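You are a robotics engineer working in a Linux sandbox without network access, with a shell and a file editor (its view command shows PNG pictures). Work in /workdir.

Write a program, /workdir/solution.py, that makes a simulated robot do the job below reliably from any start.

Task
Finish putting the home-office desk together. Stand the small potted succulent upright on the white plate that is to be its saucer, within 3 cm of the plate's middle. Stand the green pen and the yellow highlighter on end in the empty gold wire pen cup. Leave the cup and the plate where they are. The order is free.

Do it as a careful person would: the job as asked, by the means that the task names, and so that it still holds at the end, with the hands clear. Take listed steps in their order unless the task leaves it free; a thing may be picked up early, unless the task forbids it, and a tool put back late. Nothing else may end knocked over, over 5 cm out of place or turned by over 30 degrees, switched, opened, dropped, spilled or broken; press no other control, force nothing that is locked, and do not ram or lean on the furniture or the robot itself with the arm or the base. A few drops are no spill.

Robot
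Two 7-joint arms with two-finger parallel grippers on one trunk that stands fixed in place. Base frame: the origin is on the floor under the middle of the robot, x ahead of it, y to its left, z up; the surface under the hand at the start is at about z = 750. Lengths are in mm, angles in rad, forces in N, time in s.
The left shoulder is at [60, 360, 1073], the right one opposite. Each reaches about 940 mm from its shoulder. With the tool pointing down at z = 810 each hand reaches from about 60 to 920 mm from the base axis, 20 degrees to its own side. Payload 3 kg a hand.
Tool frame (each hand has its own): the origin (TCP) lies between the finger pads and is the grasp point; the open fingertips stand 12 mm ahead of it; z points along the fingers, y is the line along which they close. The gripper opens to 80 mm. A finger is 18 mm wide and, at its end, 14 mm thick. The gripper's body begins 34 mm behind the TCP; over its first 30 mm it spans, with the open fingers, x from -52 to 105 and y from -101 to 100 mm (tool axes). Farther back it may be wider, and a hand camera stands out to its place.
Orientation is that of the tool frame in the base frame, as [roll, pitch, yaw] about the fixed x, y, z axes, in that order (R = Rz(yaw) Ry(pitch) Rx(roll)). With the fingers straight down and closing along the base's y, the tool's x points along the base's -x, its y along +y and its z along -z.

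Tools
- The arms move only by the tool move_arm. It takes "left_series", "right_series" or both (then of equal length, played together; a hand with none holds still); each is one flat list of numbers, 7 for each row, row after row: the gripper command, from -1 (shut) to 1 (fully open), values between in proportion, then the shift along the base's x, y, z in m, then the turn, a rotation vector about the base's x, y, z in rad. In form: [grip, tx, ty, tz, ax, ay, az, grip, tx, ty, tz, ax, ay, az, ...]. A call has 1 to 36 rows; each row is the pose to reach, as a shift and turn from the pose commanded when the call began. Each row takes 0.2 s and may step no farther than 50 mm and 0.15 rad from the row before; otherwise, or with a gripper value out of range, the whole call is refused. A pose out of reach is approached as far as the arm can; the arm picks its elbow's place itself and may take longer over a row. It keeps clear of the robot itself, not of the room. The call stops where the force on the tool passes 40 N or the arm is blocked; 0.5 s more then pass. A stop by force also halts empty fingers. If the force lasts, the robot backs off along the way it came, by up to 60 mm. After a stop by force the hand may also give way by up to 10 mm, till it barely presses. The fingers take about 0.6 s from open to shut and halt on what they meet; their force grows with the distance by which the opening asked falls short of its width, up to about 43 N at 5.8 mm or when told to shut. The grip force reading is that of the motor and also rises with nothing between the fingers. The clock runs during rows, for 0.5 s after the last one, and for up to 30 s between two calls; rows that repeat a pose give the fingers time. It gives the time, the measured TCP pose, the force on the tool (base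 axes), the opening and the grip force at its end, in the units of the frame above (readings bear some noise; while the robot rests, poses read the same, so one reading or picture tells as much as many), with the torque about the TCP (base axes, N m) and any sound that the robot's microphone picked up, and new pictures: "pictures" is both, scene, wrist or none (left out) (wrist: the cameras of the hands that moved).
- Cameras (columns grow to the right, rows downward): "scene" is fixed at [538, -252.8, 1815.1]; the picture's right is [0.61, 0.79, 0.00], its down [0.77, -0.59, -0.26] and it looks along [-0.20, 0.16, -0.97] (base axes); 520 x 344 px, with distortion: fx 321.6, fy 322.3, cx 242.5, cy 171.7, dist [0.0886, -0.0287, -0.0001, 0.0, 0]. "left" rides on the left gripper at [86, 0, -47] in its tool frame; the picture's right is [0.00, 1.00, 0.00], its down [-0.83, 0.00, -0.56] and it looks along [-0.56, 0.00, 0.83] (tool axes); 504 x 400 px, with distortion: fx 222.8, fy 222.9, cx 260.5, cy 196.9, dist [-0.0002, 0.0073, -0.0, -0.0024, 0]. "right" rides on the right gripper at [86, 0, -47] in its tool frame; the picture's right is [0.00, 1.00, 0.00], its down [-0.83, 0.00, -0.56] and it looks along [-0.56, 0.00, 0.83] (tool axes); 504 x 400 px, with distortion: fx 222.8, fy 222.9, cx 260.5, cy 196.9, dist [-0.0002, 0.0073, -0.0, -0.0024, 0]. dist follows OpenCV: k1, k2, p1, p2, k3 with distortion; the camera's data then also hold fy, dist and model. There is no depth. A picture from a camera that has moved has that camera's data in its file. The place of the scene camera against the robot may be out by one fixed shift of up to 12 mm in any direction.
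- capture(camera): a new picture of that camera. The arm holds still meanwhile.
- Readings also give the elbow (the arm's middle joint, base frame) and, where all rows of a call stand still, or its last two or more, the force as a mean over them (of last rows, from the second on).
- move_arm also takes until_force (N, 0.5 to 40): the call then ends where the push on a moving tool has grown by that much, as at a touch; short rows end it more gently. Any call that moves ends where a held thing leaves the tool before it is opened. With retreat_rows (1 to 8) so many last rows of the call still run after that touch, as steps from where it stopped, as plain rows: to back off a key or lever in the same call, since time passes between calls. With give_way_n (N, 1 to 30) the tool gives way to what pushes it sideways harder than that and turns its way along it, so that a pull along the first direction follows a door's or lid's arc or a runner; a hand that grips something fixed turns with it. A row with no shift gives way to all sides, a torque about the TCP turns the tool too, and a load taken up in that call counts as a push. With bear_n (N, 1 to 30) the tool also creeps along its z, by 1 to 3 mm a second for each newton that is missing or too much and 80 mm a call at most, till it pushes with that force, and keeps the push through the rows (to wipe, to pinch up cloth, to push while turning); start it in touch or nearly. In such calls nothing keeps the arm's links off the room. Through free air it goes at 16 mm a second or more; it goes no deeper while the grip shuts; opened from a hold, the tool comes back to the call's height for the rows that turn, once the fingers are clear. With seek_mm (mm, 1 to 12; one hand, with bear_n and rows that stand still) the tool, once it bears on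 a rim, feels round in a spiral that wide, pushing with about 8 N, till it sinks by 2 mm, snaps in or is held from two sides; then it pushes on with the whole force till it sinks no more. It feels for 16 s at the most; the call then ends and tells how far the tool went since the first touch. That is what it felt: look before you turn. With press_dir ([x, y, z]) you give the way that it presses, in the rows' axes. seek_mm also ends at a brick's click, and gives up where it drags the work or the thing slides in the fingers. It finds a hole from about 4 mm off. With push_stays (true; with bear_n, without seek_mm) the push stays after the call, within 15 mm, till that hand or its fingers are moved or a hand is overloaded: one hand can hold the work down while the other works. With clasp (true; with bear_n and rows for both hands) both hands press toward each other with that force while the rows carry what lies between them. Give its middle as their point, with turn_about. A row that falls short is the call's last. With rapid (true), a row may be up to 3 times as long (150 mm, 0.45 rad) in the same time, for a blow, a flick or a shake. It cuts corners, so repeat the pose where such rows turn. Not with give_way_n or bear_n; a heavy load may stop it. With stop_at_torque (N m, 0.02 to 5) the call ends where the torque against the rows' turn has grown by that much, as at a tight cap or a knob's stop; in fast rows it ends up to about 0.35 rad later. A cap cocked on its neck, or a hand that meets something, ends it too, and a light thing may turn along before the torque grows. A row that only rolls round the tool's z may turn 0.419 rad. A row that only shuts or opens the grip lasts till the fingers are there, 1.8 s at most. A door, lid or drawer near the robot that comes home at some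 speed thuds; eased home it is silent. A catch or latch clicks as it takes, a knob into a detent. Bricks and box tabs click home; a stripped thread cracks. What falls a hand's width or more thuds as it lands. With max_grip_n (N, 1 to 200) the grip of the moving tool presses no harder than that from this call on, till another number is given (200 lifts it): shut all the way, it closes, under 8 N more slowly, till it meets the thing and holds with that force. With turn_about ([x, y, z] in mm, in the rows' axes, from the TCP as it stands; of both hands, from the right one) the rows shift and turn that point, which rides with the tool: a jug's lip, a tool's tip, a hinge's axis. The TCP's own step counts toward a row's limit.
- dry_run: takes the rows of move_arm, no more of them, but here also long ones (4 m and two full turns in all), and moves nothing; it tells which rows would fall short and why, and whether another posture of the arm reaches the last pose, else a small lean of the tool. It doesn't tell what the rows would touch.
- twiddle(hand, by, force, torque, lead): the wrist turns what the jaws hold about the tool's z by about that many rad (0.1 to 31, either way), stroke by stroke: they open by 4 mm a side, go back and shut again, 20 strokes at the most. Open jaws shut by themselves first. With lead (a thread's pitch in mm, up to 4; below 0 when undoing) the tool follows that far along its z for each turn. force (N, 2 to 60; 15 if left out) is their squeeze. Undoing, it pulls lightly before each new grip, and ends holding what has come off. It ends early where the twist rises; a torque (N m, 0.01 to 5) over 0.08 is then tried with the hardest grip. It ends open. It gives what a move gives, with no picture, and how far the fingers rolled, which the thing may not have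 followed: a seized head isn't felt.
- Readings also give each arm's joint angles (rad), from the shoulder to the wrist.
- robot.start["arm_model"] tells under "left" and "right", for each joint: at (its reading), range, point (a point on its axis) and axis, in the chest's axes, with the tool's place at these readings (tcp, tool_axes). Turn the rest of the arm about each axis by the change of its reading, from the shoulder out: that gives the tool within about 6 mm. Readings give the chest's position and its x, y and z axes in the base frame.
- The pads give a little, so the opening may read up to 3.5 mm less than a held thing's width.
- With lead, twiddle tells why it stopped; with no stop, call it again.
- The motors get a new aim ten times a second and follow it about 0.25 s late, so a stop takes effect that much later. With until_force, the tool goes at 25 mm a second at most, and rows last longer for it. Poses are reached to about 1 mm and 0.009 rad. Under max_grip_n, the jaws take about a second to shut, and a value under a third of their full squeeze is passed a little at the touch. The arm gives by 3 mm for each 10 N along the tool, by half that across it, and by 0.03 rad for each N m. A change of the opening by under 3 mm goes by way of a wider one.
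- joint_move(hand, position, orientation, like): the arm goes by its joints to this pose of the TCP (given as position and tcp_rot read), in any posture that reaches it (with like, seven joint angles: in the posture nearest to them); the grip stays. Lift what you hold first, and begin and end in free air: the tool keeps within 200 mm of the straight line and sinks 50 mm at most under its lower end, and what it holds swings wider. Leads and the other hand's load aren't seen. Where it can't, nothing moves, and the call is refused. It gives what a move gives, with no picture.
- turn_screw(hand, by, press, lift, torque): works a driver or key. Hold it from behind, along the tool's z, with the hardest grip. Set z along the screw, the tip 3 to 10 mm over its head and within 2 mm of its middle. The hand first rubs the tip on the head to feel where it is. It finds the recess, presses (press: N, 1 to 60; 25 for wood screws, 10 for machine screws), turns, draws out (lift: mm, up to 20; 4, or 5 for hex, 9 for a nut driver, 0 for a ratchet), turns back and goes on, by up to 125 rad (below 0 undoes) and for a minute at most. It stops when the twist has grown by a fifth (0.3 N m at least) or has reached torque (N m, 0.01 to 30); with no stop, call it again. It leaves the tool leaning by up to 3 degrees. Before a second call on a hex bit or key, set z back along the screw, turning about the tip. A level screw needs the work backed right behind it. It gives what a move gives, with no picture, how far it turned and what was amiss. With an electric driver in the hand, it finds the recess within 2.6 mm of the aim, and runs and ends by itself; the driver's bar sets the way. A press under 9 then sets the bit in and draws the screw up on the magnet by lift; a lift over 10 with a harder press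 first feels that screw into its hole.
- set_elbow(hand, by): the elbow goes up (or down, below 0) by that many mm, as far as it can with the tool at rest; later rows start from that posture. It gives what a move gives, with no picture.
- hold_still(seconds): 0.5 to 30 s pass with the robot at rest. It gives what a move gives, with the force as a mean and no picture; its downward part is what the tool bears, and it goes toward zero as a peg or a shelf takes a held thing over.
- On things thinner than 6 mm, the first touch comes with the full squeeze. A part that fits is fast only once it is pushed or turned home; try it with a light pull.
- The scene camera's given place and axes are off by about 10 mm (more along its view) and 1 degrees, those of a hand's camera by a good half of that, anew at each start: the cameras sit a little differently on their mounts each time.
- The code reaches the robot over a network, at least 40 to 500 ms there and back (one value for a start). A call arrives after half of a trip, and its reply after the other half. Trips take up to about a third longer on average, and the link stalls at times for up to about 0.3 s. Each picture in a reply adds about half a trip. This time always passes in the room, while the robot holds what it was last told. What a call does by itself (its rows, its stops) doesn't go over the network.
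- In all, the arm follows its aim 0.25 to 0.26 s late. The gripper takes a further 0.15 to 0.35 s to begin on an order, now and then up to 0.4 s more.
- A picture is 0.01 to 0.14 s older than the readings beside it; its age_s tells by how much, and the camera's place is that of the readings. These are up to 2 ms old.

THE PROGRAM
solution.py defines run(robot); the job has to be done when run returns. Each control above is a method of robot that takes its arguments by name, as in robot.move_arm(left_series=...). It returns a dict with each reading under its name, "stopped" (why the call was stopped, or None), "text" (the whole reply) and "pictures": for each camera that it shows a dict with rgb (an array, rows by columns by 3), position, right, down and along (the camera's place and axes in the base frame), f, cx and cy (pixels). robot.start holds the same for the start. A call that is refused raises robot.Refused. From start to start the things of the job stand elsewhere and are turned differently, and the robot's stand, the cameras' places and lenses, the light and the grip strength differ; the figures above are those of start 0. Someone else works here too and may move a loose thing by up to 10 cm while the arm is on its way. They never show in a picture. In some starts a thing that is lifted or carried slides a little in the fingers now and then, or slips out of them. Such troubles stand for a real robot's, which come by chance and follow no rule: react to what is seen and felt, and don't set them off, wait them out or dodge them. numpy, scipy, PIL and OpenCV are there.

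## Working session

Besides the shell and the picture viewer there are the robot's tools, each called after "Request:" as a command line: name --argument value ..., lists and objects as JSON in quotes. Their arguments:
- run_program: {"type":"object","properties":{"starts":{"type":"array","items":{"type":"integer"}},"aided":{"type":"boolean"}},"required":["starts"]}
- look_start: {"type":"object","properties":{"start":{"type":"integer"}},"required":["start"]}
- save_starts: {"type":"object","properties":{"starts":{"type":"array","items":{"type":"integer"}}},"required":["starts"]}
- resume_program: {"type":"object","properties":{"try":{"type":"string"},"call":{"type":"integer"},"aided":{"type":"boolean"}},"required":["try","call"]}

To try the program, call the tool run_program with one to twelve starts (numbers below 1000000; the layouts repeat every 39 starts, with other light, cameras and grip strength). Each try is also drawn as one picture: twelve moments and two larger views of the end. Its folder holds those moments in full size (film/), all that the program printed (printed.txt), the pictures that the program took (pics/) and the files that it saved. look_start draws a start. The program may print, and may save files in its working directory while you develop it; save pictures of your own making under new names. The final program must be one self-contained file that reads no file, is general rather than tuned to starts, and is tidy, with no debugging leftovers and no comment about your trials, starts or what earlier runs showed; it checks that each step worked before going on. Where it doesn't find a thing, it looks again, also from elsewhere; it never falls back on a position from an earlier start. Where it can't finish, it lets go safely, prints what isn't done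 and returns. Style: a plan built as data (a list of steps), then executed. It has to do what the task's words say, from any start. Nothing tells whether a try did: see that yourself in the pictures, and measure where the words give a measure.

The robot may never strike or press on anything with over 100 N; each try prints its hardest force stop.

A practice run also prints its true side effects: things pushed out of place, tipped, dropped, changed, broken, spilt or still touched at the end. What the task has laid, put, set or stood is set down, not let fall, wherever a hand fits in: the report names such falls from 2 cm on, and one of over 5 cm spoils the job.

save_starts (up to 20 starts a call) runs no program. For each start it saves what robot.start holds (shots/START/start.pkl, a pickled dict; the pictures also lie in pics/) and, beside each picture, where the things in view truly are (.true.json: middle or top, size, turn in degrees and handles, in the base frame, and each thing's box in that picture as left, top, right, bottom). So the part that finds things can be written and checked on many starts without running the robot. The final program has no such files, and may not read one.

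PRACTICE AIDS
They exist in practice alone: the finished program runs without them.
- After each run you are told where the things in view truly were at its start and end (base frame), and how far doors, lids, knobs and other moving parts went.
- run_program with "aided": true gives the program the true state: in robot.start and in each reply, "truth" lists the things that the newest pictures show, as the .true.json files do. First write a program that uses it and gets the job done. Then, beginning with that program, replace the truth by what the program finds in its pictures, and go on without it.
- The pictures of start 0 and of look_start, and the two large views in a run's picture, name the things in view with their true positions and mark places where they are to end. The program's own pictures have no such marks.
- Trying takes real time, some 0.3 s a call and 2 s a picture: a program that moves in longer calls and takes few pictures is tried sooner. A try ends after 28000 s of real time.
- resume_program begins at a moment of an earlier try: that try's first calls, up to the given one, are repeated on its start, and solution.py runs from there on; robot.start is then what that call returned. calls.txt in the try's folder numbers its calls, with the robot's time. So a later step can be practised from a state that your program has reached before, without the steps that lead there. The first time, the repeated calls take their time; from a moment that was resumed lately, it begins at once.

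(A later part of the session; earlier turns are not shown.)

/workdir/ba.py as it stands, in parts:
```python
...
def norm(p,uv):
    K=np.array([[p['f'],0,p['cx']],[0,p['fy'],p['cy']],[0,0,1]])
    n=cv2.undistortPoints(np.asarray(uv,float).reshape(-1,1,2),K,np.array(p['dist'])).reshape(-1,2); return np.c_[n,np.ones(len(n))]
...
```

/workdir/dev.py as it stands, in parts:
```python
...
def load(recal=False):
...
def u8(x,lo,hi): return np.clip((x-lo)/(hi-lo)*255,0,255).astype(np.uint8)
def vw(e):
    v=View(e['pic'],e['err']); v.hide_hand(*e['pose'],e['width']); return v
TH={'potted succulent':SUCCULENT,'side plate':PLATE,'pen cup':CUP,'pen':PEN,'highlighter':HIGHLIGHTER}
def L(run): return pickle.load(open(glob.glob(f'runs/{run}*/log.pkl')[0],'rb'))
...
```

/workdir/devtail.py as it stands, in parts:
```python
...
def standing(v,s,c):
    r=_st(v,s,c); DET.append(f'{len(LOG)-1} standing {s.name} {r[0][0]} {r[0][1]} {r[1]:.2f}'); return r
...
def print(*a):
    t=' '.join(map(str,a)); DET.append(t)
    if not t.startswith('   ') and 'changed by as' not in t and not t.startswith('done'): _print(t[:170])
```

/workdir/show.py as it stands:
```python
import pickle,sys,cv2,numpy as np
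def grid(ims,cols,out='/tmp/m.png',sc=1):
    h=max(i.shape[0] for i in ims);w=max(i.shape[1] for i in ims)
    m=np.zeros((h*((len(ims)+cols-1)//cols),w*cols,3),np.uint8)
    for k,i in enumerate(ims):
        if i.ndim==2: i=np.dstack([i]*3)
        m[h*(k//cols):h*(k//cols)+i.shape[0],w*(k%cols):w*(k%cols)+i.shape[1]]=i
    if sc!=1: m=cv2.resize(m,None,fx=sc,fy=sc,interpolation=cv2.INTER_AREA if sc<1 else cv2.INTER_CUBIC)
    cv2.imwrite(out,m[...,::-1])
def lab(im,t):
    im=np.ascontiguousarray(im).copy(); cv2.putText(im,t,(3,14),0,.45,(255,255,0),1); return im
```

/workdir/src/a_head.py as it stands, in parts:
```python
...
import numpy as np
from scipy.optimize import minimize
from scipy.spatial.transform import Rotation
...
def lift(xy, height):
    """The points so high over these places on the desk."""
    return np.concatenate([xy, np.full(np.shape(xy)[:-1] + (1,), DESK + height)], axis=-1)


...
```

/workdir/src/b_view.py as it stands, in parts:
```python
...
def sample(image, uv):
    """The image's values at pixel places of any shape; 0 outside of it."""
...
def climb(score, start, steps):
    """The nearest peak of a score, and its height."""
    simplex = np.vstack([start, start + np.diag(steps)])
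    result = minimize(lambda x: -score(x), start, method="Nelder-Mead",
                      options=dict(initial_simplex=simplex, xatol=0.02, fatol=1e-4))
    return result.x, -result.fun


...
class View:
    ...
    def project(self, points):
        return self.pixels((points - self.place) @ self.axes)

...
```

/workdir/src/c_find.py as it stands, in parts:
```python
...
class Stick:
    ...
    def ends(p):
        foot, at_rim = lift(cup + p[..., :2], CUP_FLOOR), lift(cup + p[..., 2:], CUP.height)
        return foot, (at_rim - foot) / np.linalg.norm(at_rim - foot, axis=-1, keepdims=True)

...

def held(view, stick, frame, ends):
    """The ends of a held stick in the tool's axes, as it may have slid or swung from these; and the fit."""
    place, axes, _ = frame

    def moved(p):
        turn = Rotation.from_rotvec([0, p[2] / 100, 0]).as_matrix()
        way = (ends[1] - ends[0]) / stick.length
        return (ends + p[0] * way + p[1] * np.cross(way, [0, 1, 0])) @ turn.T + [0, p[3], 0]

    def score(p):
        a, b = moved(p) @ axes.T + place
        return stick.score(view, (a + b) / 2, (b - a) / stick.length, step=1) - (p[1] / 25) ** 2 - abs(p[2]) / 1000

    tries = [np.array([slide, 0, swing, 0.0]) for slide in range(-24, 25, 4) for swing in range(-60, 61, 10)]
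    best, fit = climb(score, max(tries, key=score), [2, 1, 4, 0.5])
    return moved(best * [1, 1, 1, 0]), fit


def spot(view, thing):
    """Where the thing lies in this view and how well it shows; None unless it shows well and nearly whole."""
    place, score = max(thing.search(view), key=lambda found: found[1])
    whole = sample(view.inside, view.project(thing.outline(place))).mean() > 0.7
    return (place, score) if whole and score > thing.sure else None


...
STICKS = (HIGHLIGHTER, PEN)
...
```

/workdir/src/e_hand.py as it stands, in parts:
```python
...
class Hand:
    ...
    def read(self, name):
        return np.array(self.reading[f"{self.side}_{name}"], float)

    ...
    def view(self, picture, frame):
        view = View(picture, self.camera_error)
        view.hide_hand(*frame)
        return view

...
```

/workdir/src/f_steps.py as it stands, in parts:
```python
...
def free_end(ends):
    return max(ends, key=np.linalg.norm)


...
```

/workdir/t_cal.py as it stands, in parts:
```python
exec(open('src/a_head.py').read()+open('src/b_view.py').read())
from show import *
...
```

```bash
cd /workdir && cat > t9.py <<'E'
from dev import *
for d in sorted(glob.glob(f'runs/{sys.argv[1]}_*'),key=lambda d:int(d.split('start')[1])):
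  log=pickle.load(open(d+'/log.pkl','rb')); det={int(l.split()[0]):l for l in open(d+'/det.txt').read().split('\n') if ' held [' in l}
  out=''
  for i,e in enumerate(log):
    if e['tag'] in('measure','stand_stick'):
      k='pen' if 'pen' in e['held'] else 'highlighter'; c=(np.array(e['T'][k]['centre'])-e['pose'][0])@e['pose'][1]
      dd=np.array(det[i].split('[')[1].split(']')[0].split(),float).reshape(2,3); m=e['ends']+dd
      if e['tag']=='stand_stick': c0=c; m0=m; out+=f'\n  {k[:3]} {"+" if np.linalg.norm(e["ends"][0])>np.linalg.norm(e["ends"][1]) else "-"} first err {(m.mean(0)-c)[::2]}'
      else: out+=f' | {i} true {(c-c0)[::2]} meas {(m-m0).mean(0)[::2]}'
  print(d[5:],out)
E
python t9.py 009
```

```text
009_start0 
  hig - first err [-1.1 -0.3] | 13 true [0.4 1.1] meas [0.3 0.1] | 15 true [0.3 0.4] meas [0.5 1.1]
  pen - first err [-2.9  5.9] | 27 true [-0.1  0.5] meas [-0.9  1.7] | 29 true [-0.5  0.6] meas [ 1.4 -3.1] | 31 true [-0.7  0.5] meas [-1.   0.3] | 33 true [-0.3 -0.4] meas [-0.3 -0.7]
009_start1 
  hig + first err [0.4 1.1] | 17 true [-0.7  0.4] meas [-0.1  0.3] | 19 true [-1.   0.7] meas [-0.4  0.4]
  pen - first err [-1.5  4.1] | 31 true [0.3 0.4] meas [0.  0.2] | 33 true [ 0.9 -0.3] meas [-0.4  0.5]
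009_start2 
  hig - first err [-0.9  0.6] | 13 true [-0.4  0.7] meas [-0.3 -0.1] | 15 true [-0.7  0.5] meas [-0.7  0.9]
  pen - first err [-2.4  5. ] | 27 true [ 0.5 -0.1] meas [0.3 0.2] | 29 true [0.1 0.1] meas [0.2 0.2]
009_start4 
  hig - first err [-0.4  1.1] | 13 true [-0.6  0.6] meas [ 0.1 -0.3] | 15 true [-0.5  0.4] meas [-0.2 -0.1]
  pen - first err [-1.5  3. ] | 27 true [-0.1 -0.1] meas [ 1.5 -1.9] | 29 true [ 0.6 -0.7] meas [0.2 1.1]
009_start5 
  hig - first err [-2.1  3.1] | 13 true [-0.2  0.8] meas [0.  1.8] | 15 true [-0.2  0.4] meas [-0.2  2.1]
  pen - first err [-3.5  6.3] | 27 true [ 0.  -0.1] meas [ 0.4 -1.2] | 29 true [-0.5 -0.1] meas [-0.7  7.2] | 31 true [0.1 0.1] meas [-0.8  6.1]
009_start6 
  hig - first err [-0.4 -0.2] | 13 true [-0.2  0. ] meas [0.1 1.3] | 15 true [-0.6 -0.5] meas [-1.5  0.8]
  pen + first err [-0.8  0.8] | 27 true [-0.8  0.1] meas [-0.9  0.9] | 29 true [-1.  -0.2] meas [-4.4  5.4] | 31 true [-1.  -0.3] meas [-4.1  4.7] | 33 true [-1.2 -0.3] meas [-4.3  5.5] | 35 true [-0.3 -0.3] meas [-4.5  5.1] | 37 true [-0.4 -1. ] meas [-4.5  4. ]
  pen + first err [-0.6  1.2] | 48 true [ 0.1 -0. ] meas [-1.3  0.9] | 50 true [0.1 0.2] meas [-3.3  4.7] | 52 true [0.6 0.3] meas [-2.9  5.5] | 54 true [0.8 0.1] meas [-3.2  4.1]
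009_start9 
  hig - first err [-3.   9.4] | 17 true [-0.1 -0.5] meas [-0.3 -0.3] | 19 true [-0.4 -0.8] meas [0.3 0.5]
  pen - first err [-5.6  9.9] | 31 true [-0.2  0.1] meas [-0.6  1.3] | 33 true [-0.4  0.1] meas [ 4.8 -7.6] | 35 true [0.1 0.3] meas [ 3.5 -4.1] | 37 true [0.7 0.1] meas [ 3.  -2.7] | 39 true [-0.1  0.5] meas [ 3.  -2.7]
009_start10 
  hig + first err [-0.3  1.3] | 18 true [-0.5  0.6] meas [-0.4 -0. ] | 20 true [-2.   1.7] meas [-1.2  1. ]
  pen + first err [-1.6 -0.2] | 32 true [ 0.4 -0.3] meas [-2.3  5.1] | 34 true [0.2 0.6] meas [-2.6  7.2]
009_start11 
  hig + first err [-0.   1.1] | 13 true [-0.2  0.6] meas [-0.   0.3] | 15 true [-2.2  7. ] meas [-3.1  6.3] | 17 true [-2.2  7.2] meas [-3.1  6.5]
  pen - first err [-1.4  3.2] | 37 true [ 0.5 -0. ] meas [ 0.3 -0.2] | 39 true [ 0.8 -0.2] meas [0.5 0.5]
009_start12 
  hig - first err [-1.3  0.3] | 13 true [-0.4  0.1] meas [ 0.1 -0.1] | 15 true [-0.5  0.5] meas [-0.1  1.5]
  pen - first err [-0.3  1. ] | 27 true [-0.6 -0. ] meas [-1.3  1.4] | 29 true [-0.3  0.1] meas [-0.9  2.2]
009_start13 
  hig + first err [0.5 1.7] | 13 true [-0.4  0.4] meas [-0.2  0.4] | 15 true [-0.   0.3] meas [-0.4 -0.7]
  pen - first err [-1.1  1.6] | 27 true [-0.3 -0.4] meas [-3.3  5.1] | 29 true [-0.4 -0.4] meas [-3.9  5.9]
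009_start14 
  hig - first err [-0.7 -0.2] | 19 true [-0.3 -0.7] meas [0.1 1. ] | 21 true [-0.8 -0.5] meas [-0.6  1.2]
  pen + first err [-3.3  4.5] | 35 true [0.1 0.5] meas [-0.4  0.2] | 37 true [-0.1  1. ] meas [0.4 1.2]
```

```bash
cd /workdir && python - <<'E'
from dev import *
ims=[]
def cr(l,i,t): return lab(l[i]['pic']['rgb'][:,170:350],t)
l=L('009_start11')
for i in (12,13,14,15,17,18): print(i,l[i]['tag'],l[i]['T']['highlighter'],l[i]['p5'].round(2).tolist(),l[i]['width'],l[i]['time'])
ims+=[cr(l,i,f's11 {i}') for i in (12,13,14,15)]
l=L('009_start5'); ims+=[cr(l,i,f's5 {i}') for i in (26,27,29,31)]
l=L('009_start6'); ims+=[cr(l,i,f's6 {i}') for i in (26,27,29,31)]
l=L('009_start9'); ims+=[cr(l,i,f's9 {i}') for i in (30,31,33,35)]
grid(ims,8,sc=1.1)
E
```

```text
12 stand_stick {'name': 'highlighter', 'centre': [514.0, 365.0, 759.0], 'size': [122.0, 17.0, 17.0], 'yaw': -160.0, 'tilt': 0, 'foot_top_z': [750.0, 767.0]} [466.9, 347.4, 765.7, 6.65, 0.5] 15.9 119.8
13 measure {'name': 'highlighter', 'centre': [514.0, 365.0, 799.0], 'size': [122.0, 17.0, 17.0], 'yaw': -160.0, 'tilt': 0, 'foot_top_z': [790.0, 808.0]} [466.7, 347.6, 806.3, 6.65, 0.5] 15.9 122.1
14 re_cup {'name': 'highlighter', 'centre': [479.0, 127.0, 970.0], 'size': [122.0, 17.0, 17.0], 'yaw': 90.0, 'tilt': 41, 'foot_top_z': [924.0, 1017.0]} [479.0, 160.2, 1009.3, 4.71, -0.15] 15.9 129.5
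15 measure {'name': 'highlighter', 'centre': [550.0, 163.0, 963.0], 'size': [122.0, 17.0, 17.0], 'yaw': -88.0, 'tilt': 101, 'foot_top_z': [901.0, 1025.0]} [550.2, 146.0, 1013.7, 4.71, -1.14] 15.9 132.4
17 measure {'name': 'highlighter', 'centre': [567.0, 155.0, 963.0], 'size': [122.0, 17.0, 17.0], 'yaw': -87.0, 'tilt': 93, 'foot_top_z': [902.0, 1025.0]} [566.9, 144.4, 1015.6, 4.71, -1.01] 15.9 140.6
18 cup_is_round {'name': 'highlighter', 'centre': [568.0, 155.0, 815.0], 'size': [122.0, 17.0, 17.0], 'yaw': -89.0, 'tilt': 93, 'foot_top_z': [754.0, 877.0]} [567.9, 144.7, 867.6, 4.71, -1.01] 15.9 150.1
```

View /tmp/m.png

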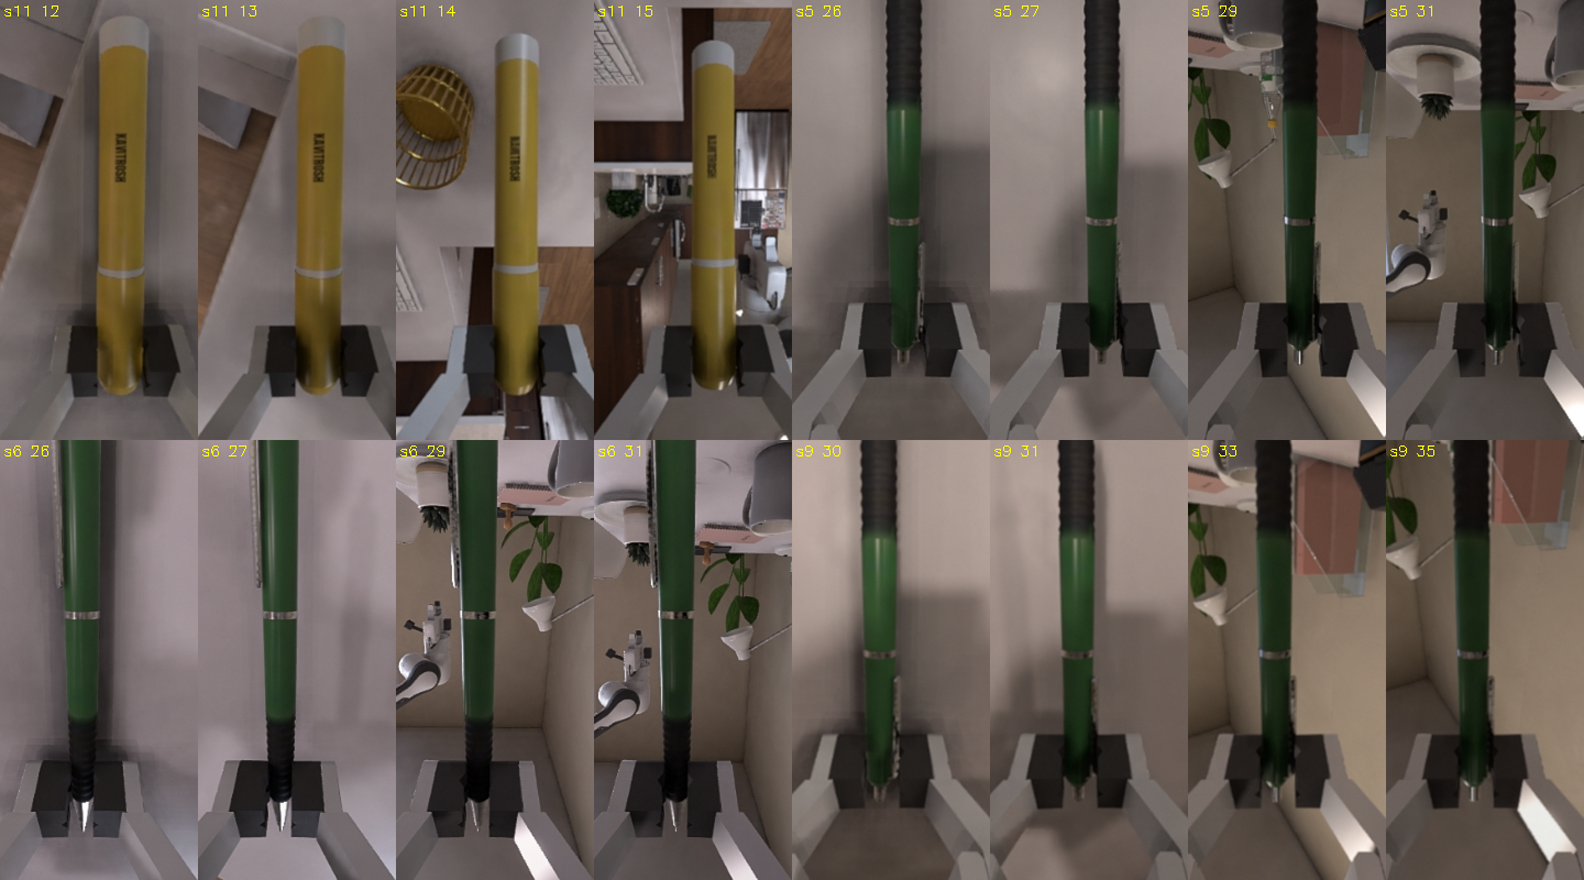

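```bash
cd /workdir && python - <<'E'
s=open('src/c_find.py').read()
a=s.index("def held("); b=s.index("def spot(")
s=s[:a]+'''def markings(view, frame, stick, ends):
    """The changes of colour along a held stick, were its ends at these places in the tool's axes."""
    place, axes, _ = frame
    line = np.linspace(ends[..., 0, :], ends[..., 1, :], int(2 * stick.length), axis=-2)
    facing = np.cross([0, 1, 0], ends[..., 1, :] - ends[..., 0, :])[..., None, :]
    facing *= np.sign(facing @ axes.T @ (view.place - place))[..., None] * stick.radius / stick.length
    points = (line + facing)[..., None, :] + np.outer([-0.3, 0, 0.3], [0, stick.radius, 0])
    uv = view.project(points @ axes.T + place)
    colour = sample(getattr(view, stick.bands[0][0]), uv).mean(axis=-1)
    seen = sample(view.inside, uv).min(axis=-1) > 0.99
    changes = gaussian_filter1d(np.diff(colour) * seen[..., 1:] * seen[..., :-1], 1.5)
    return changes / (np.linalg.norm(changes, axis=-1, keepdims=True) + 1e-6)


def slid(view, frame, stick, ends, at_first):
    """Where a stick gripped with these ends and markings now is in the tool's axes, and how well that fits."""
    way = (ends[1] - ends[0]) / stick.length

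    def moved(p):
        shift = p[..., :1] * way + p[..., 1:2] * np.cross(way, [0, 1, 0])
        turn = Rotation.from_rotvec(p[..., 2:] * [0, 0.01, 0]).as_matrix()
        return ends @ np.swapaxes(turn, -1, -2) + shift[..., None, :]

    def score(p):
        return markings(view, frame, stick, moved(p)) @ at_first - np.linalg.norm(p / [200, 50, 400], axis=-1)

    tries = np.array(list(itertools.product(range(-15, 16), (-4, 0, 4), range(-48, 49, 4))), float)
    best, fit = climb(score, tries[score(tries).argmax()], [0.5, 1, 2])
    return moved(best), fit


'''+s[b:]
open('src/c_find.py','w').write(s)
s=open('src/a_head.py').read()
s=s.replace("from scipy.optimize","from scipy.ndimage import gaussian_filter1d\nfrom scipy.optimize")
open('src/a_head.py','w').write(s)
E
cat > t10.py <<'E'
from dev import *
for d in sorted(glob.glob(f'runs/{sys.argv[1]}_*'),key=lambda d:int(d.split('start')[1])):
  log=pickle.load(open(d+'/log.pkl','rb')); out=''
  for i,e in enumerate(log):
    if e['held'] and e['held']!='succulent' and e['tag'] in('measure','stand_stick','re_cup'):
      k='pen' if 'pen' in e['held'] else 'highlighter'; c=(np.array(e['T'][k]['centre'])-e['pose'][0])@e['pose'][1]; fr=(*e['pose'],e['width'])
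      if e['tag']=='stand_stick': c0=c; g=e['ends']; m0=markings(vw(e),fr,TH[k],g); out+=f'\n  {k[:3]} {"+" if np.linalg.norm(g[0])>np.linalg.norm(g[1]) else "-"}'
      else:
        m,f=slid(vw(e),fr,TH[k],g,m0); out+=f' | {(free_end(m)-free_end(g))[::2]} {f:.2f}'+(f' TRUE {(c-c0)[::2]} meas {(m-g).mean(0)[::2]}' if abs(c-c0).max()>2.2 else '')
  print(d[5:],out)
E
time python t10.py 009
```

```text
009_start0 
  hig - | [ 0.4 -0.1] 0.97 | [ 1.5 -0.9] 0.95 | [ 1.2 -0.8] 0.80
  pen - | [ 0.2 -0.6] 0.98 | [-0.4  0.2] 0.97 | [-1.1  1.1] 0.94 | [-0.2  0.1] 0.98 | [-0.7 -0.2] 0.95 | [-0.2 -0. ] 0.98 | [-1.   0.5] 0.95
009_start1 
  hig + | [-0.3  0.3] 0.97 | [-0.8  0.3] 0.90 | [-0.6  0.9] 0.92
  pen - | [ 0.1 -0.2] 0.95 | [-1.  -0.4] 0.92 | [ 0.2 -0.1] 0.89
009_start2 
  hig - | [-0.1 -0.3] 0.98 | [-0.2 -0.1] 0.89 | [-0.3  0.3] 0.86
  pen - | [0.3 0. ] 0.98 | [-0.9  2.3] 0.96 | [-1.  2.] 0.94
009_start4 
  hig - | [ 0.1 -0.2] 0.98 | [-0.5  0.5] 0.92 | [ 0.6 -1.3] 0.85
  pen - | [ 0.3 -0.4] 0.97 | [ 1.  -3.4] 0.92 | [ 0.4 -0.8] 0.95
009_start5 
  hig - | [0.3 0.3] 0.98 | [ 0.3 -0. ] 0.89 | [-0.1  0.1] 0.84
  pen - | [ 0.1 -1.4] 0.96 | [-0.6 -0.3] 0.97 | [-1.2  1. ] 0.93 | [-0.7  0.3] 0.97 | [-1.4  0.9] 0.94
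009_start6 
  hig - | [ 0.1 -0.4] 0.97 | [ 0.1 -2. ] 0.95 | [-1.4 -0.7] 0.95
  pen + | [-0.4  0.4] 0.99 | [-0.1  0.1] 0.98 | [-0.2 -0.7] 0.98 | [0. 0.] 0.99 | [-0.2 -0.2] 0.97 | [0.1 0.4] 0.99 | [-0.2 -0.9] 0.97 | [0.  0.1] 0.99 | [-0.1 -0.5] 0.96 | [-0.3  0. ] 0.99 | [-0.5 -0.4] 0.97
  pen + | [-0.  0.] 0.99 | [-0. -0.] 0.99 | [-0.1 -0.5] 0.97 | [ 0.1 -0. ] 0.99 | [ 0.4 -0.8] 0.97 | [0.1 0.1] 0.99 | [ 0.  -0.2] 0.96
009_start9 
  hig - | [-0.8  1.4] 0.96 | [ 0.1 -0.5] 0.95 | [0.5 0.4] 0.89
  pen - | [ 0.3 -0.3] 0.97 | [ 0.  -0.6] 0.95 | [-0.5  1.4] 0.94 | [ 0.3 -0.5] 0.95 | [-0.1  1.1] 0.95 | [ 0.1 -0.3] 0.95 | [-0.7  1.8] 0.95 | [ 0.4 -0.3] 0.95 | [-0.6  1.8] 0.95
009_start10 
  hig + | [-0.2 -0.1] 0.98 | [-9.3 11.4] 0.84 | [-2.3  2.6] 0.82
  pen + | [ 0.2 -0.3] 0.99 | [0.2 0.1] 0.98 | [ 0.  -0.4] 0.98
009_start11 
  hig + | [-0.   0.1] 0.96 | [-4.   7.1] 0.88 TRUE [-2.4  4.2] meas [-1.8  3.3] | [-7.4 13.1] 0.89 TRUE [-2.2  7. ] meas [-3.   6.2] | [-5.8 12.7] 0.84 TRUE [-2.4  7. ] meas [-2.6  7.5] | [-7.2 13.2] 0.89 TRUE [-2.2  7.2] meas [-2.9  6.3]
  pen - | [0.3 0. ] 0.99 | [ 0.3 -0.3] 0.97 | [0.3 0.4] 0.90
009_start12 
  hig - | [ 0.1 -0.3] 0.97 | [-1.   2.4] 0.89 | [-1.2  3. ] 0.82
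  pen - | [-0.2 -0.3] 0.99 | [ 1.3 -4.1] 0.95 | [0. 0.] 0.93
009_start13 
  hig + | [-0.  -0.1] 0.90 | [-1.1 -0.7] 0.90 | [-0.5 -0.6] 0.91
  pen - | [0.1 0.2] 0.98 | [0.  0.2] 0.97 | [-0.3  0.6] 0.95
009_start14 
  hig - | [ 0.2 -0.2] 0.94 | [-0.4  0. ] 0.83 | [-0.5 -0.5] 0.81
  pen + | [-0.6  0. ] 0.99 | [-0.  -0.1] 0.98 | [-0.1  0.2] 0.97
real	1m0.027s
user	1m1.327s
sys	0m9.143s
```

```bash
cd /workdir && sed -e 's/^for d in sorted/import dev\n_m=markings\ndef mk(view,frame,stick,ends):\n    if stick is HIGHLIGHTER: view.lemon=view.yellow\n    return _m(view,frame,stick,ends)\ndev.markings=markings=mk\nfor d in sorted/' -e "s/if e\['held'\] and e\['held'\]!='succulent'/if e['held'] and 'high' in e['held']/" t10.py > t11.py && python t11.py 009 | grep hig; python t11.py 008 2>&1 | tail -3
```

```text
  hig - | [0.3 0. ] 1.00 | [0.8 0.1] 0.98 | [ 0.7 -0.1] 0.97
  hig + | [-0.2  0.3] 0.99 | [-0.7  0.3] 0.99 | [-0.5  0.8] 0.98
  hig - | [-0.2 -0.2] 0.99 | [-0.3 -0.1] 0.98 | [-0.4  0.4] 0.99
  hig - | [ 0. -0.] 1.00 | [-0.4  0.5] 0.98 | [-0.3  0.4] 0.97
  hig - | [0.3 0.4] 0.99 | [ 0.3 -0.1] 0.99 | [ 0.2 -0.6] 0.98
  hig - | [ 0.1 -0.2] 0.98 | [-0.1 -1.5] 0.98 | [-0.9 -1.5] 0.96
  hig - | [-0.7  1. ] 0.99 | [ 0.3 -1.4] 0.99 | [0.1 1.4] 0.98
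  hig + | [-0.2 -0.2] 0.99 | [-9.4 11.4] 0.93 | [-9.7 11.2] 0.93
  hig + | [-0.1  0.3] 0.99 | [-4.3  7.4] 0.92 TRUE [-2.4  4.2] meas [-1.8  3.3] | [-7.5 13.4] 0.91 TRUE [-2.2  7. ] meas [-3.2  6.5] | [-6.3 13.4] 0.92 TRUE [-2.4  7. ] meas [-1.9  6.3] | [-6.7 12.5] 0.87 TRUE [-2.2  7.2] meas [-3.8  7.7]
  hig - | [ 0.3 -0.8] 0.99 | [-0.   0.7] 0.98 | [ 2.  -3.3] 0.96
  hig + | [-0. -0.] 0.99 | [-1.1 -0.5] 0.98 | [-0.6 -0.5] 0.96
  hig - | [ 0.2 -0.2] 0.99 | [ 0.  -0.6] 0.95 | [-0.2 -1. ] 0.98
    m,f=slid(vw(e),fr,TH[k],g,m0); out+=f' | {(free_end(m)-free_end(g))[::2]} {f:.2f}'+(f' TRUE {(c-c0)[::2]} meas {(m-g).mean(0)[::2]}' if abs(c-c0).max()>2.2 else '')
                            ^
NameError: name 'g' is not defined
```

```bash
cd /workdir && python - <<'E'
from dev import *
l=L('009_start10')
for i in range(17,22):
    e=l[i]; t=e['T']['highlighter']; print(i,e['tag'],(np.array(t['centre'])-e['pose'][0])@e['pose'][1],t['tilt'],t['foot_top_z'],e['p5'].round(2).tolist(),e['width'])
grid([lab(l[i]['pic']['rgb'][:,170:350],str(i)) for i in range(17,22)],5,sc=1.5)
E
cut -c1-150 runs/009_start10/det.txt | head -32
```

```text
17 stand_stick [39.2  0.2 29.5] 1 [750.0, 767.0] [371.3, 302.2, 766.2, 2.63, 0.5] 16.1
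18 measure [38.7  0.4 30.2] 1 [789.0, 806.0] [372.1, 301.1, 805.0, 2.63, 0.5] 16.1
19 re_cup [37.5  0.4 30.9] 39 [926.0, 1017.0] [487.8, 124.4, 1008.0, 2.1, -0.15] 16.1
20 measure [37.2  0.2 31.2] 96 [905.0, 1028.0] [544.7, 167.8, 1013.9, 2.09, -1.13] 16.1
21 cup_is_round [37.7  0.3 31.9] 96 [754.0, 877.0] [545.5, 167.1, 862.7, 2.09, -1.13] 16.1
1 survey ulent [367.8  40.5] n cup [545.5 159.6] ghter [327.8 326.8   5.8] n pen [328.3 -80.7   0.6] plate [ 401.4 -318.3]
2 refind succulent [369.41  36.46] 4.4
3 refind succulent [370.88  36.58] 1.5
4 refind succulent [373.43  36.96] 2.6
64 l n=6 [369.7  34.2 873.    3.1  -0. ] err [-0.5 -0.5  2.7] w 37.8 F [-0.5  1.7  4.4] q [ 0.25  0.09  0.55  2.57 -0.11  0.5   0.89] dq 0.01 stopped 
stand the succulent on the plate: left hand: stopped in row 6 (left hand): the held thing left the tool; the commanded pose is now the measured one
6 survey ulent [369.6  36.6] n cup [546.9 161.5] ghter [327.7 326.9   5.8] n pen [328.4 -80.7   0.6] plate [ 401.2 -318.8]
7 refind succulent [371.95  33.38] 4.0
8 refind succulent [372.94  32.63] 1.2
9 refind succulent [373.72  34.15] 1.7
10 refind plate [ 400.64 -317.34] 1.6
124 l n=20 [ 400.6 -317.3  838.     3.1   -0. ] err [ 1.5 -1.3  9.4] w 69.2 F [-0.2  0.4 -2.8] q [ 0.84  0.98  0.4   1.2  -0.4   1.03  1.28] dq 0.01 s
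12 survey n cup [546.6 160.6] ghter [327.8 326.7   5.8] n pen [327.5 -81.3   6.9] ulent [ 401.5 -320.9] plate [ 401.1 -319. ]
13 refind yellow highlighter [328.37 327.2    5.77] 1.1
14 refind yellow highlighter [328.78 327.18   5.77] 0.5
15 refind yellow highlighter [328.73 327.2    5.77] 0.1
16 refind yellow highlighter [329.02 327.36   5.76] 0.4
17 held [-0.5   0.    0.35 -0.53  0.    0.4 ] 0.84 w 16.1
18 held [-0.89  0.    0.34 -0.9   0.    0.37] 0.83 w 16.1
19 refind pen cup [546.78 162.58] 2.0
20 held [-2.17  0.    2.13 -1.35  0.    0.64] 0.79 w 16.1
21 cup round True pose [545.5  167.1  862.7    2.09  -1.13]
26 standing yellow highlighter [554.35 149.26 753.  ] [553.97 152.42 874.96] 0.79
26 survey n cup [547.6 158.9] n pen [327.4 -81.1   0.6] ulent [ 401.5 -321.4] plate [ 401.1 -319.3]
27 refind green pen [332.47 -79.17   0.6 ] 5.5
28 refind green pen [332.05 -78.26   0.57] 2.9
29 refind green pen [332.91 -77.45   0.58] 1.3
30 refind green pen [332.89 -77.46   0.58] 0.0
31 held [-0.51  0.    0.71 -0.04  0.   -0.8 ] 0.68 w 8.1
32 held [-5.66  0.   13.13  0.41  0.   -3.08] 0.73 w 8.1
33 refind pen cup [546.92 162.45] 3.6
34 held [-1.34  0.    3.95  0.38  0.    0.12] 0.78 w 8.1
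```

View /tmp/m.png

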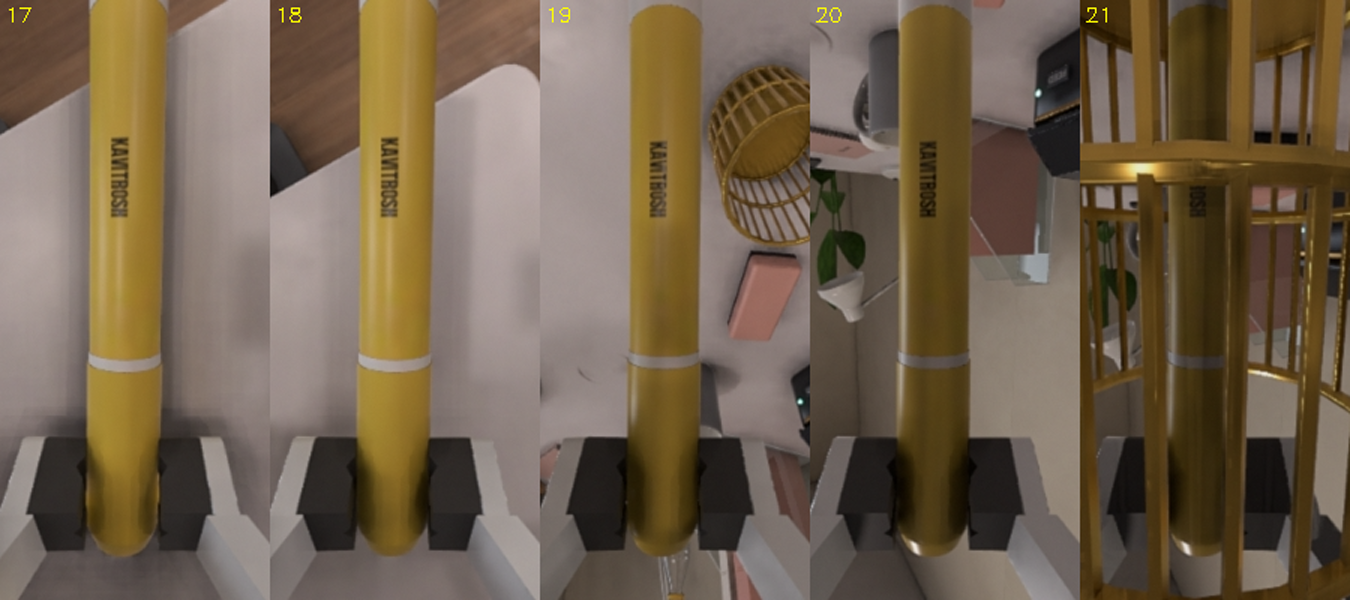

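```bash
cd /workdir && python - <<'E'
s=open('src/c_find.py').read()
s=s.replace("    colour = sample(getattr(view, stick.bands[0][0]), uv).mean(axis=-1)\n","    colour = sample(view.leaf, uv).mean(axis=-1)\n")
s=s.replace("""    changes = gaussian_filter1d(np.diff(colour) * seen[..., 1:] * seen[..., :-1], 1.5)
    return changes / (np.linalg.norm(changes, axis=-1, keepdims=True) + 1e-6)
""","""    return gaussian_filter1d(np.diff(colour) * seen[..., 1:] * seen[..., :-1], 1.5)
""")
s=s.replace("""        return markings(view, frame, stick, moved(p)) @ at_first - np.linalg.norm(p / [200, 50, 400], axis=-1)
""","""        likeness = markings(view, frame, stick, moved(p)) @ at_first / (at_first @ at_first)
        return likeness - np.linalg.norm(p / [200, 50, 400], axis=-1)
""")
open('src/c_find.py','w').write(s)
E
python t10.py 009
```

```text
009_start0 
  hig - | [ 1. -1.] 1.05 | [ 1.7 -1.3] 1.10 | [ 1.5 -1.3] 1.11
  pen - | [ 0.  -0.1] 0.97 | [-0.3  0. ] 0.93 | [-1.2  1.5] 0.94 | [-0.2  0.1] 0.97 | [-0.6 -0.4] 0.95 | [-0.2  0. ] 0.93 | [-1.2  0.9] 0.94
009_start1 
  hig + | [-0.3  0.5] 1.05 | [-0.8  0.4] 0.98 | [-0.6  1. ] 1.11
  pen - | [-0.   0.1] 0.97 | [-1.1 -0.1] 1.14 | [ 0.2 -0.2] 1.10
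009_start2 
  hig - | [ 0.4 -1.3] 1.07 | [ 0.5 -1.5] 1.08 | [ 0.2 -0.6] 1.21
  pen - | [ 0.3 -0.2] 0.98 | [-0.4  1.1] 0.92 | [-1.  2.] 0.97
009_start4 
  hig - | [ 1.2 -2.1] 1.10 | [ 0.8 -1.9] 1.09 | [ 0.8 -1.7] 1.18
  pen - | [ 0.4 -0.6] 0.96 | [ 0.5 -2.3] 1.06 | [ 0.4 -1. ] 1.00
009_start5 
  hig - | [ 0.6 -0.2] 1.02 | [ 0.7 -0.8] 1.02 | [-0.1  0. ] 1.19
  pen - | [-0.2 -0.8] 0.90 | [-1.2  0.9] 0.88 | [-1.1  0.8] 0.83 | [-0.8  0.4] 0.97 | [-2.2  2.5] 0.84
009_start6 
  hig - | [ 0.3 -0.6] 1.00 | [-0.7 -0.5] 0.78 | [-0.9 -1.7] 1.09
  pen + | [-1.5  2.9] 1.01 | [-0.  -0.1] 0.99 | [-0.8  0.4] 1.04 | [ 0. -0.] 0.99 | [-0.4  0.1] 0.98 | [-0.8  2.6] 1.00 | [-0.6 -0.2] 0.99 | [0.  0.1] 0.99 | [-0.4 -0.1] 0.97 | [-0.2 -0.1] 1.01 | [-0.8 -0. ] 0.97
  pen + | [-2.6  5.7] 0.97 | [-0.1  0.2] 0.98 | [-0.3 -0.3] 0.99 | [0.  0.1] 0.98 | [ 0. -0.] 0.95 | [ 0.2 -0.1] 1.01 | [-0.1 -0.2] 0.98
009_start9 
  hig - | [-0.6  0.8] 0.97 | [ 0.5 -1.6] 1.00 | [-0.   1.5] 1.15
  pen - | [ 0.3 -0.2] 0.99 | [-0.1 -0.3] 0.93 | [-0.4  1. ] 0.94 | [ 0.2 -0. ] 0.92 | [0.1 0.6] 1.00 | [-0.  0.] 0.92 | [-0.5  1.6] 1.00 | [0.2 0.3] 0.94 | [-0.3  1.1] 0.99
009_start10 
  hig + | [-1.5  1.6] 1.03 | [-3.3  4.6] 0.90 | [-3.9  4.6] 0.89
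  pen + | [ 0.1 -0. ] 0.97 | [0.  0.4] 0.96 | [-0.2  0. ] 0.92
009_start11 
  hig + | [-0.2  0.4] 1.03 | [-4.5  7.8] 1.07 TRUE [-2.4  4.2] meas [-1.5  2.8] | [-7.5 13.3] 0.98 TRUE [-2.2  7. ] meas [-3.1  6.2] | [-6.4 13.4] 1.04 TRUE [-2.4  7. ] meas [-1.8  6.1] | [-7.4 13.4] 0.95 TRUE [-2.2  7.2] meas [-2.8  6.2]
  pen - | [0.1 0.4] 1.01 | [0.1 0.3] 0.92 | [0.2 0.8] 0.87
009_start12 
  hig - | [ 0.3 -0.8] 0.96 | [-0.   0.7] 0.82 | [ 2.  -3.3] 0.95
  pen - | [-0.1 -0.3] 0.94 | [-0.3 -0.6] 0.92 | [-0.2  0.3] 0.88
009_start13 
  hig + | [-0.1 -0.1] 1.07 | [-1.1 -0.7] 0.96 | [-0.6 -0.4] 0.99
  pen - | [0.1 0. ] 0.95 | [-0.1  0.3] 0.90 | [-0.3  0.5] 0.83
009_start14 
  hig - | [ 1.1 -1.2] 1.03 | [ 1.  -1.6] 1.02 | [ 0.6 -1.9] 1.10
  pen + | [-0.7  0.2] 1.00 | [-0.1 -0.1] 1.02 | [-0.   0.1] 1.06
```

```bash
cd /workdir && cat > t6.py <<'E'
from dev import *
ims=[]
for run in sys.argv[1:]:
  log=L(run)
  for i in [i for i,e in enumerate(log) if e['tag']=='look_into_cup'][-3:]:
    e=log[i]; v=vw(e); c=np.array(e['T']['pen cup']['centre'][:2]); u=v.project(lift(c,85)).astype(int)
    def cr(a): 
        a=np.pad(a,[(80,80),(80,80)]+[(0,0)]*(a.ndim-2)); return cv2.resize(a[u[1]+10:u[1]+150,u[0]+10:u[0]+150],None,fx=2,fy=2,interpolation=cv2.INTER_CUBIC)
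    ims+= [cr(e['pic']['rgb']),cr(u8(v.emerald,0,.4))]
grid(ims,6,sc=.9)
E
python t6.py 009_start14 009_start4/../009_start4 009_start12; python - <<'E'
from dev import *
S=load()
for e in S:
    if e['tag'] in('cup','cup_lo'):
        c=np.array(e['T']['pen cup']['centre'][:2]); v=vw(e)
        print(e['s'],[round(standing([v],s,c)[1],2) for s in STICKS],end=' ')
E
```

```text
0 [np.float64(0.65), np.float64(0.0)] 0 [np.float64(0.63), np.float64(0.0)] 1 [np.float64(0.73), np.float64(0.0)] 1 [np.float64(0.69), np.float64(0.01)] 13 [np.float64(0.69), np.float64(0.0)] 13 [np.float64(0.65), np.float64(0.0)] 15 [np.float64(0.69), np.float64(0.0)] 15 [np.float64(0.62), np.float64(0.0)] 2 [np.float64(0.65), np.float64(0.0)] 2 [np.float64(0.65), np.float64(0.0)] 22 [np.float64(0.7), np.float64(0.0)] 22 [np.float64(0.66), np.float64(0.0)] 3 [np.float64(0.71), np.float64(0.0)] 3 [np.float64(0.59), np.float64(0.0)] 4 [np.float64(0.67), np.float64(0.0)] 4 [np.float64(0.57), np.float64(0.0)] 5 [np.float64(0.63), np.float64(0.0)] 5 [np.float64(0.63), np.float64(0.01)] 6 [np.float64(0.63), np.float64(0.0)] 6 [np.float64(0.63), np.float64(0.01)] 7 [np.float64(0.74), np.float64(0.0)] 7 [np.float64(0.65), np.float64(0.01)] 8 [np.float64(0.6), np.float64(0.0)] 8 [np.float64(0.62), np.float64(0.01)] 
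```

View /tmp/m.png

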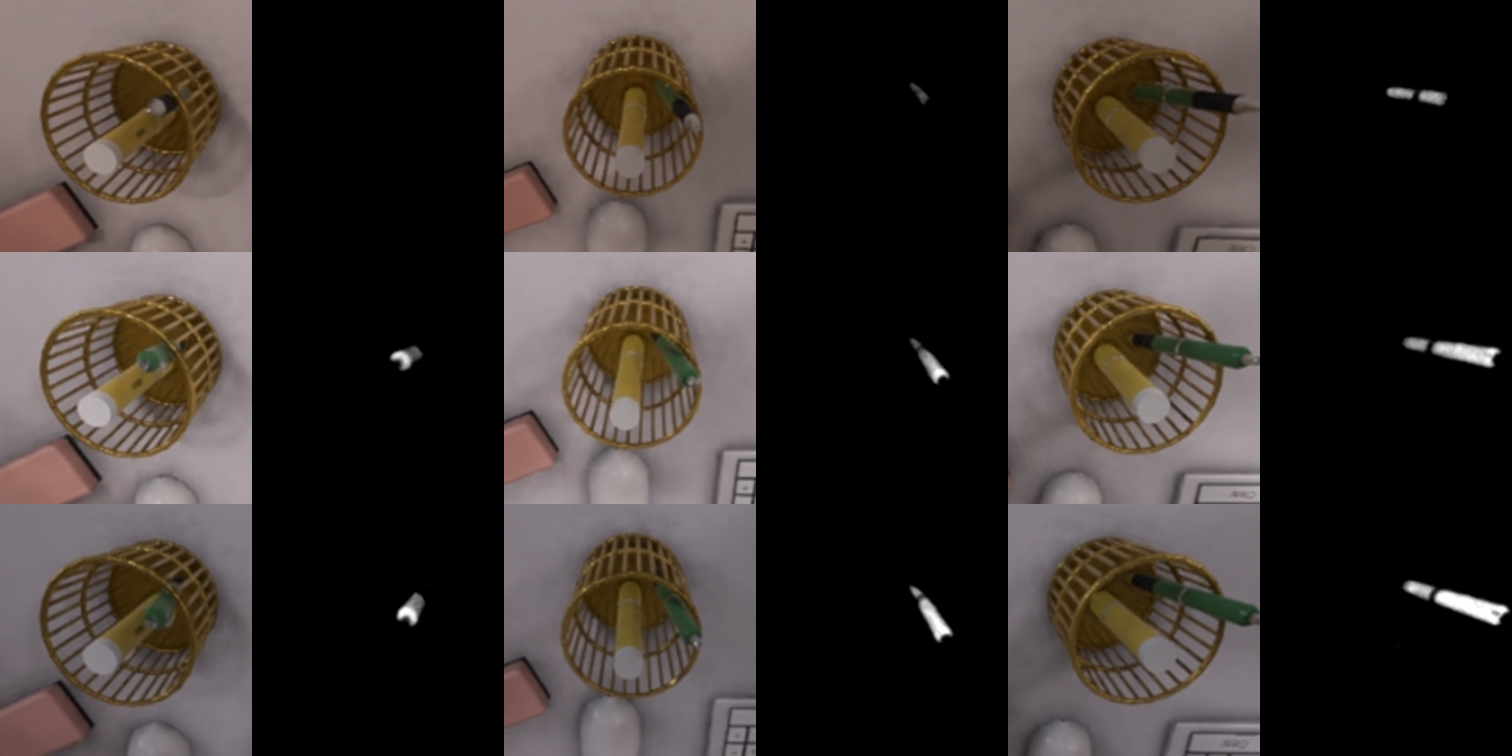

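```bash
cd /workdir && python - <<'E'
from dev import *
S=load(); ims=[]
E=[e for e in S if e['tag']=='cup'][1:12:2]
for run in ['009_start14','009_start13','009_start5']:
  log=L(run); E+=[log[i] for i in [i for i,e in enumerate(log) if e['tag']=='look_into_cup'][-3::2]]
for e in E:
    v=vw(e); c=np.array(e['T']['pen cup']['centre'][:2]); u=v.project(lift(c,70)).astype(int)
    def cr(a): 
        a=np.pad(a,[(80,80),(80,80)]+[(0,0)]*(a.ndim-2)); return cv2.resize(a[u[1]+10:u[1]+150,u[0]+10:u[0]+150],None,fx=1.8,fy=1.8,interpolation=cv2.INTER_CUBIC)
    ims+= [cr(e['pic']['rgb']),cr(u8(v.lemon,0,.5))]
grid(ims,6)
E
```

```text
(no output)
```

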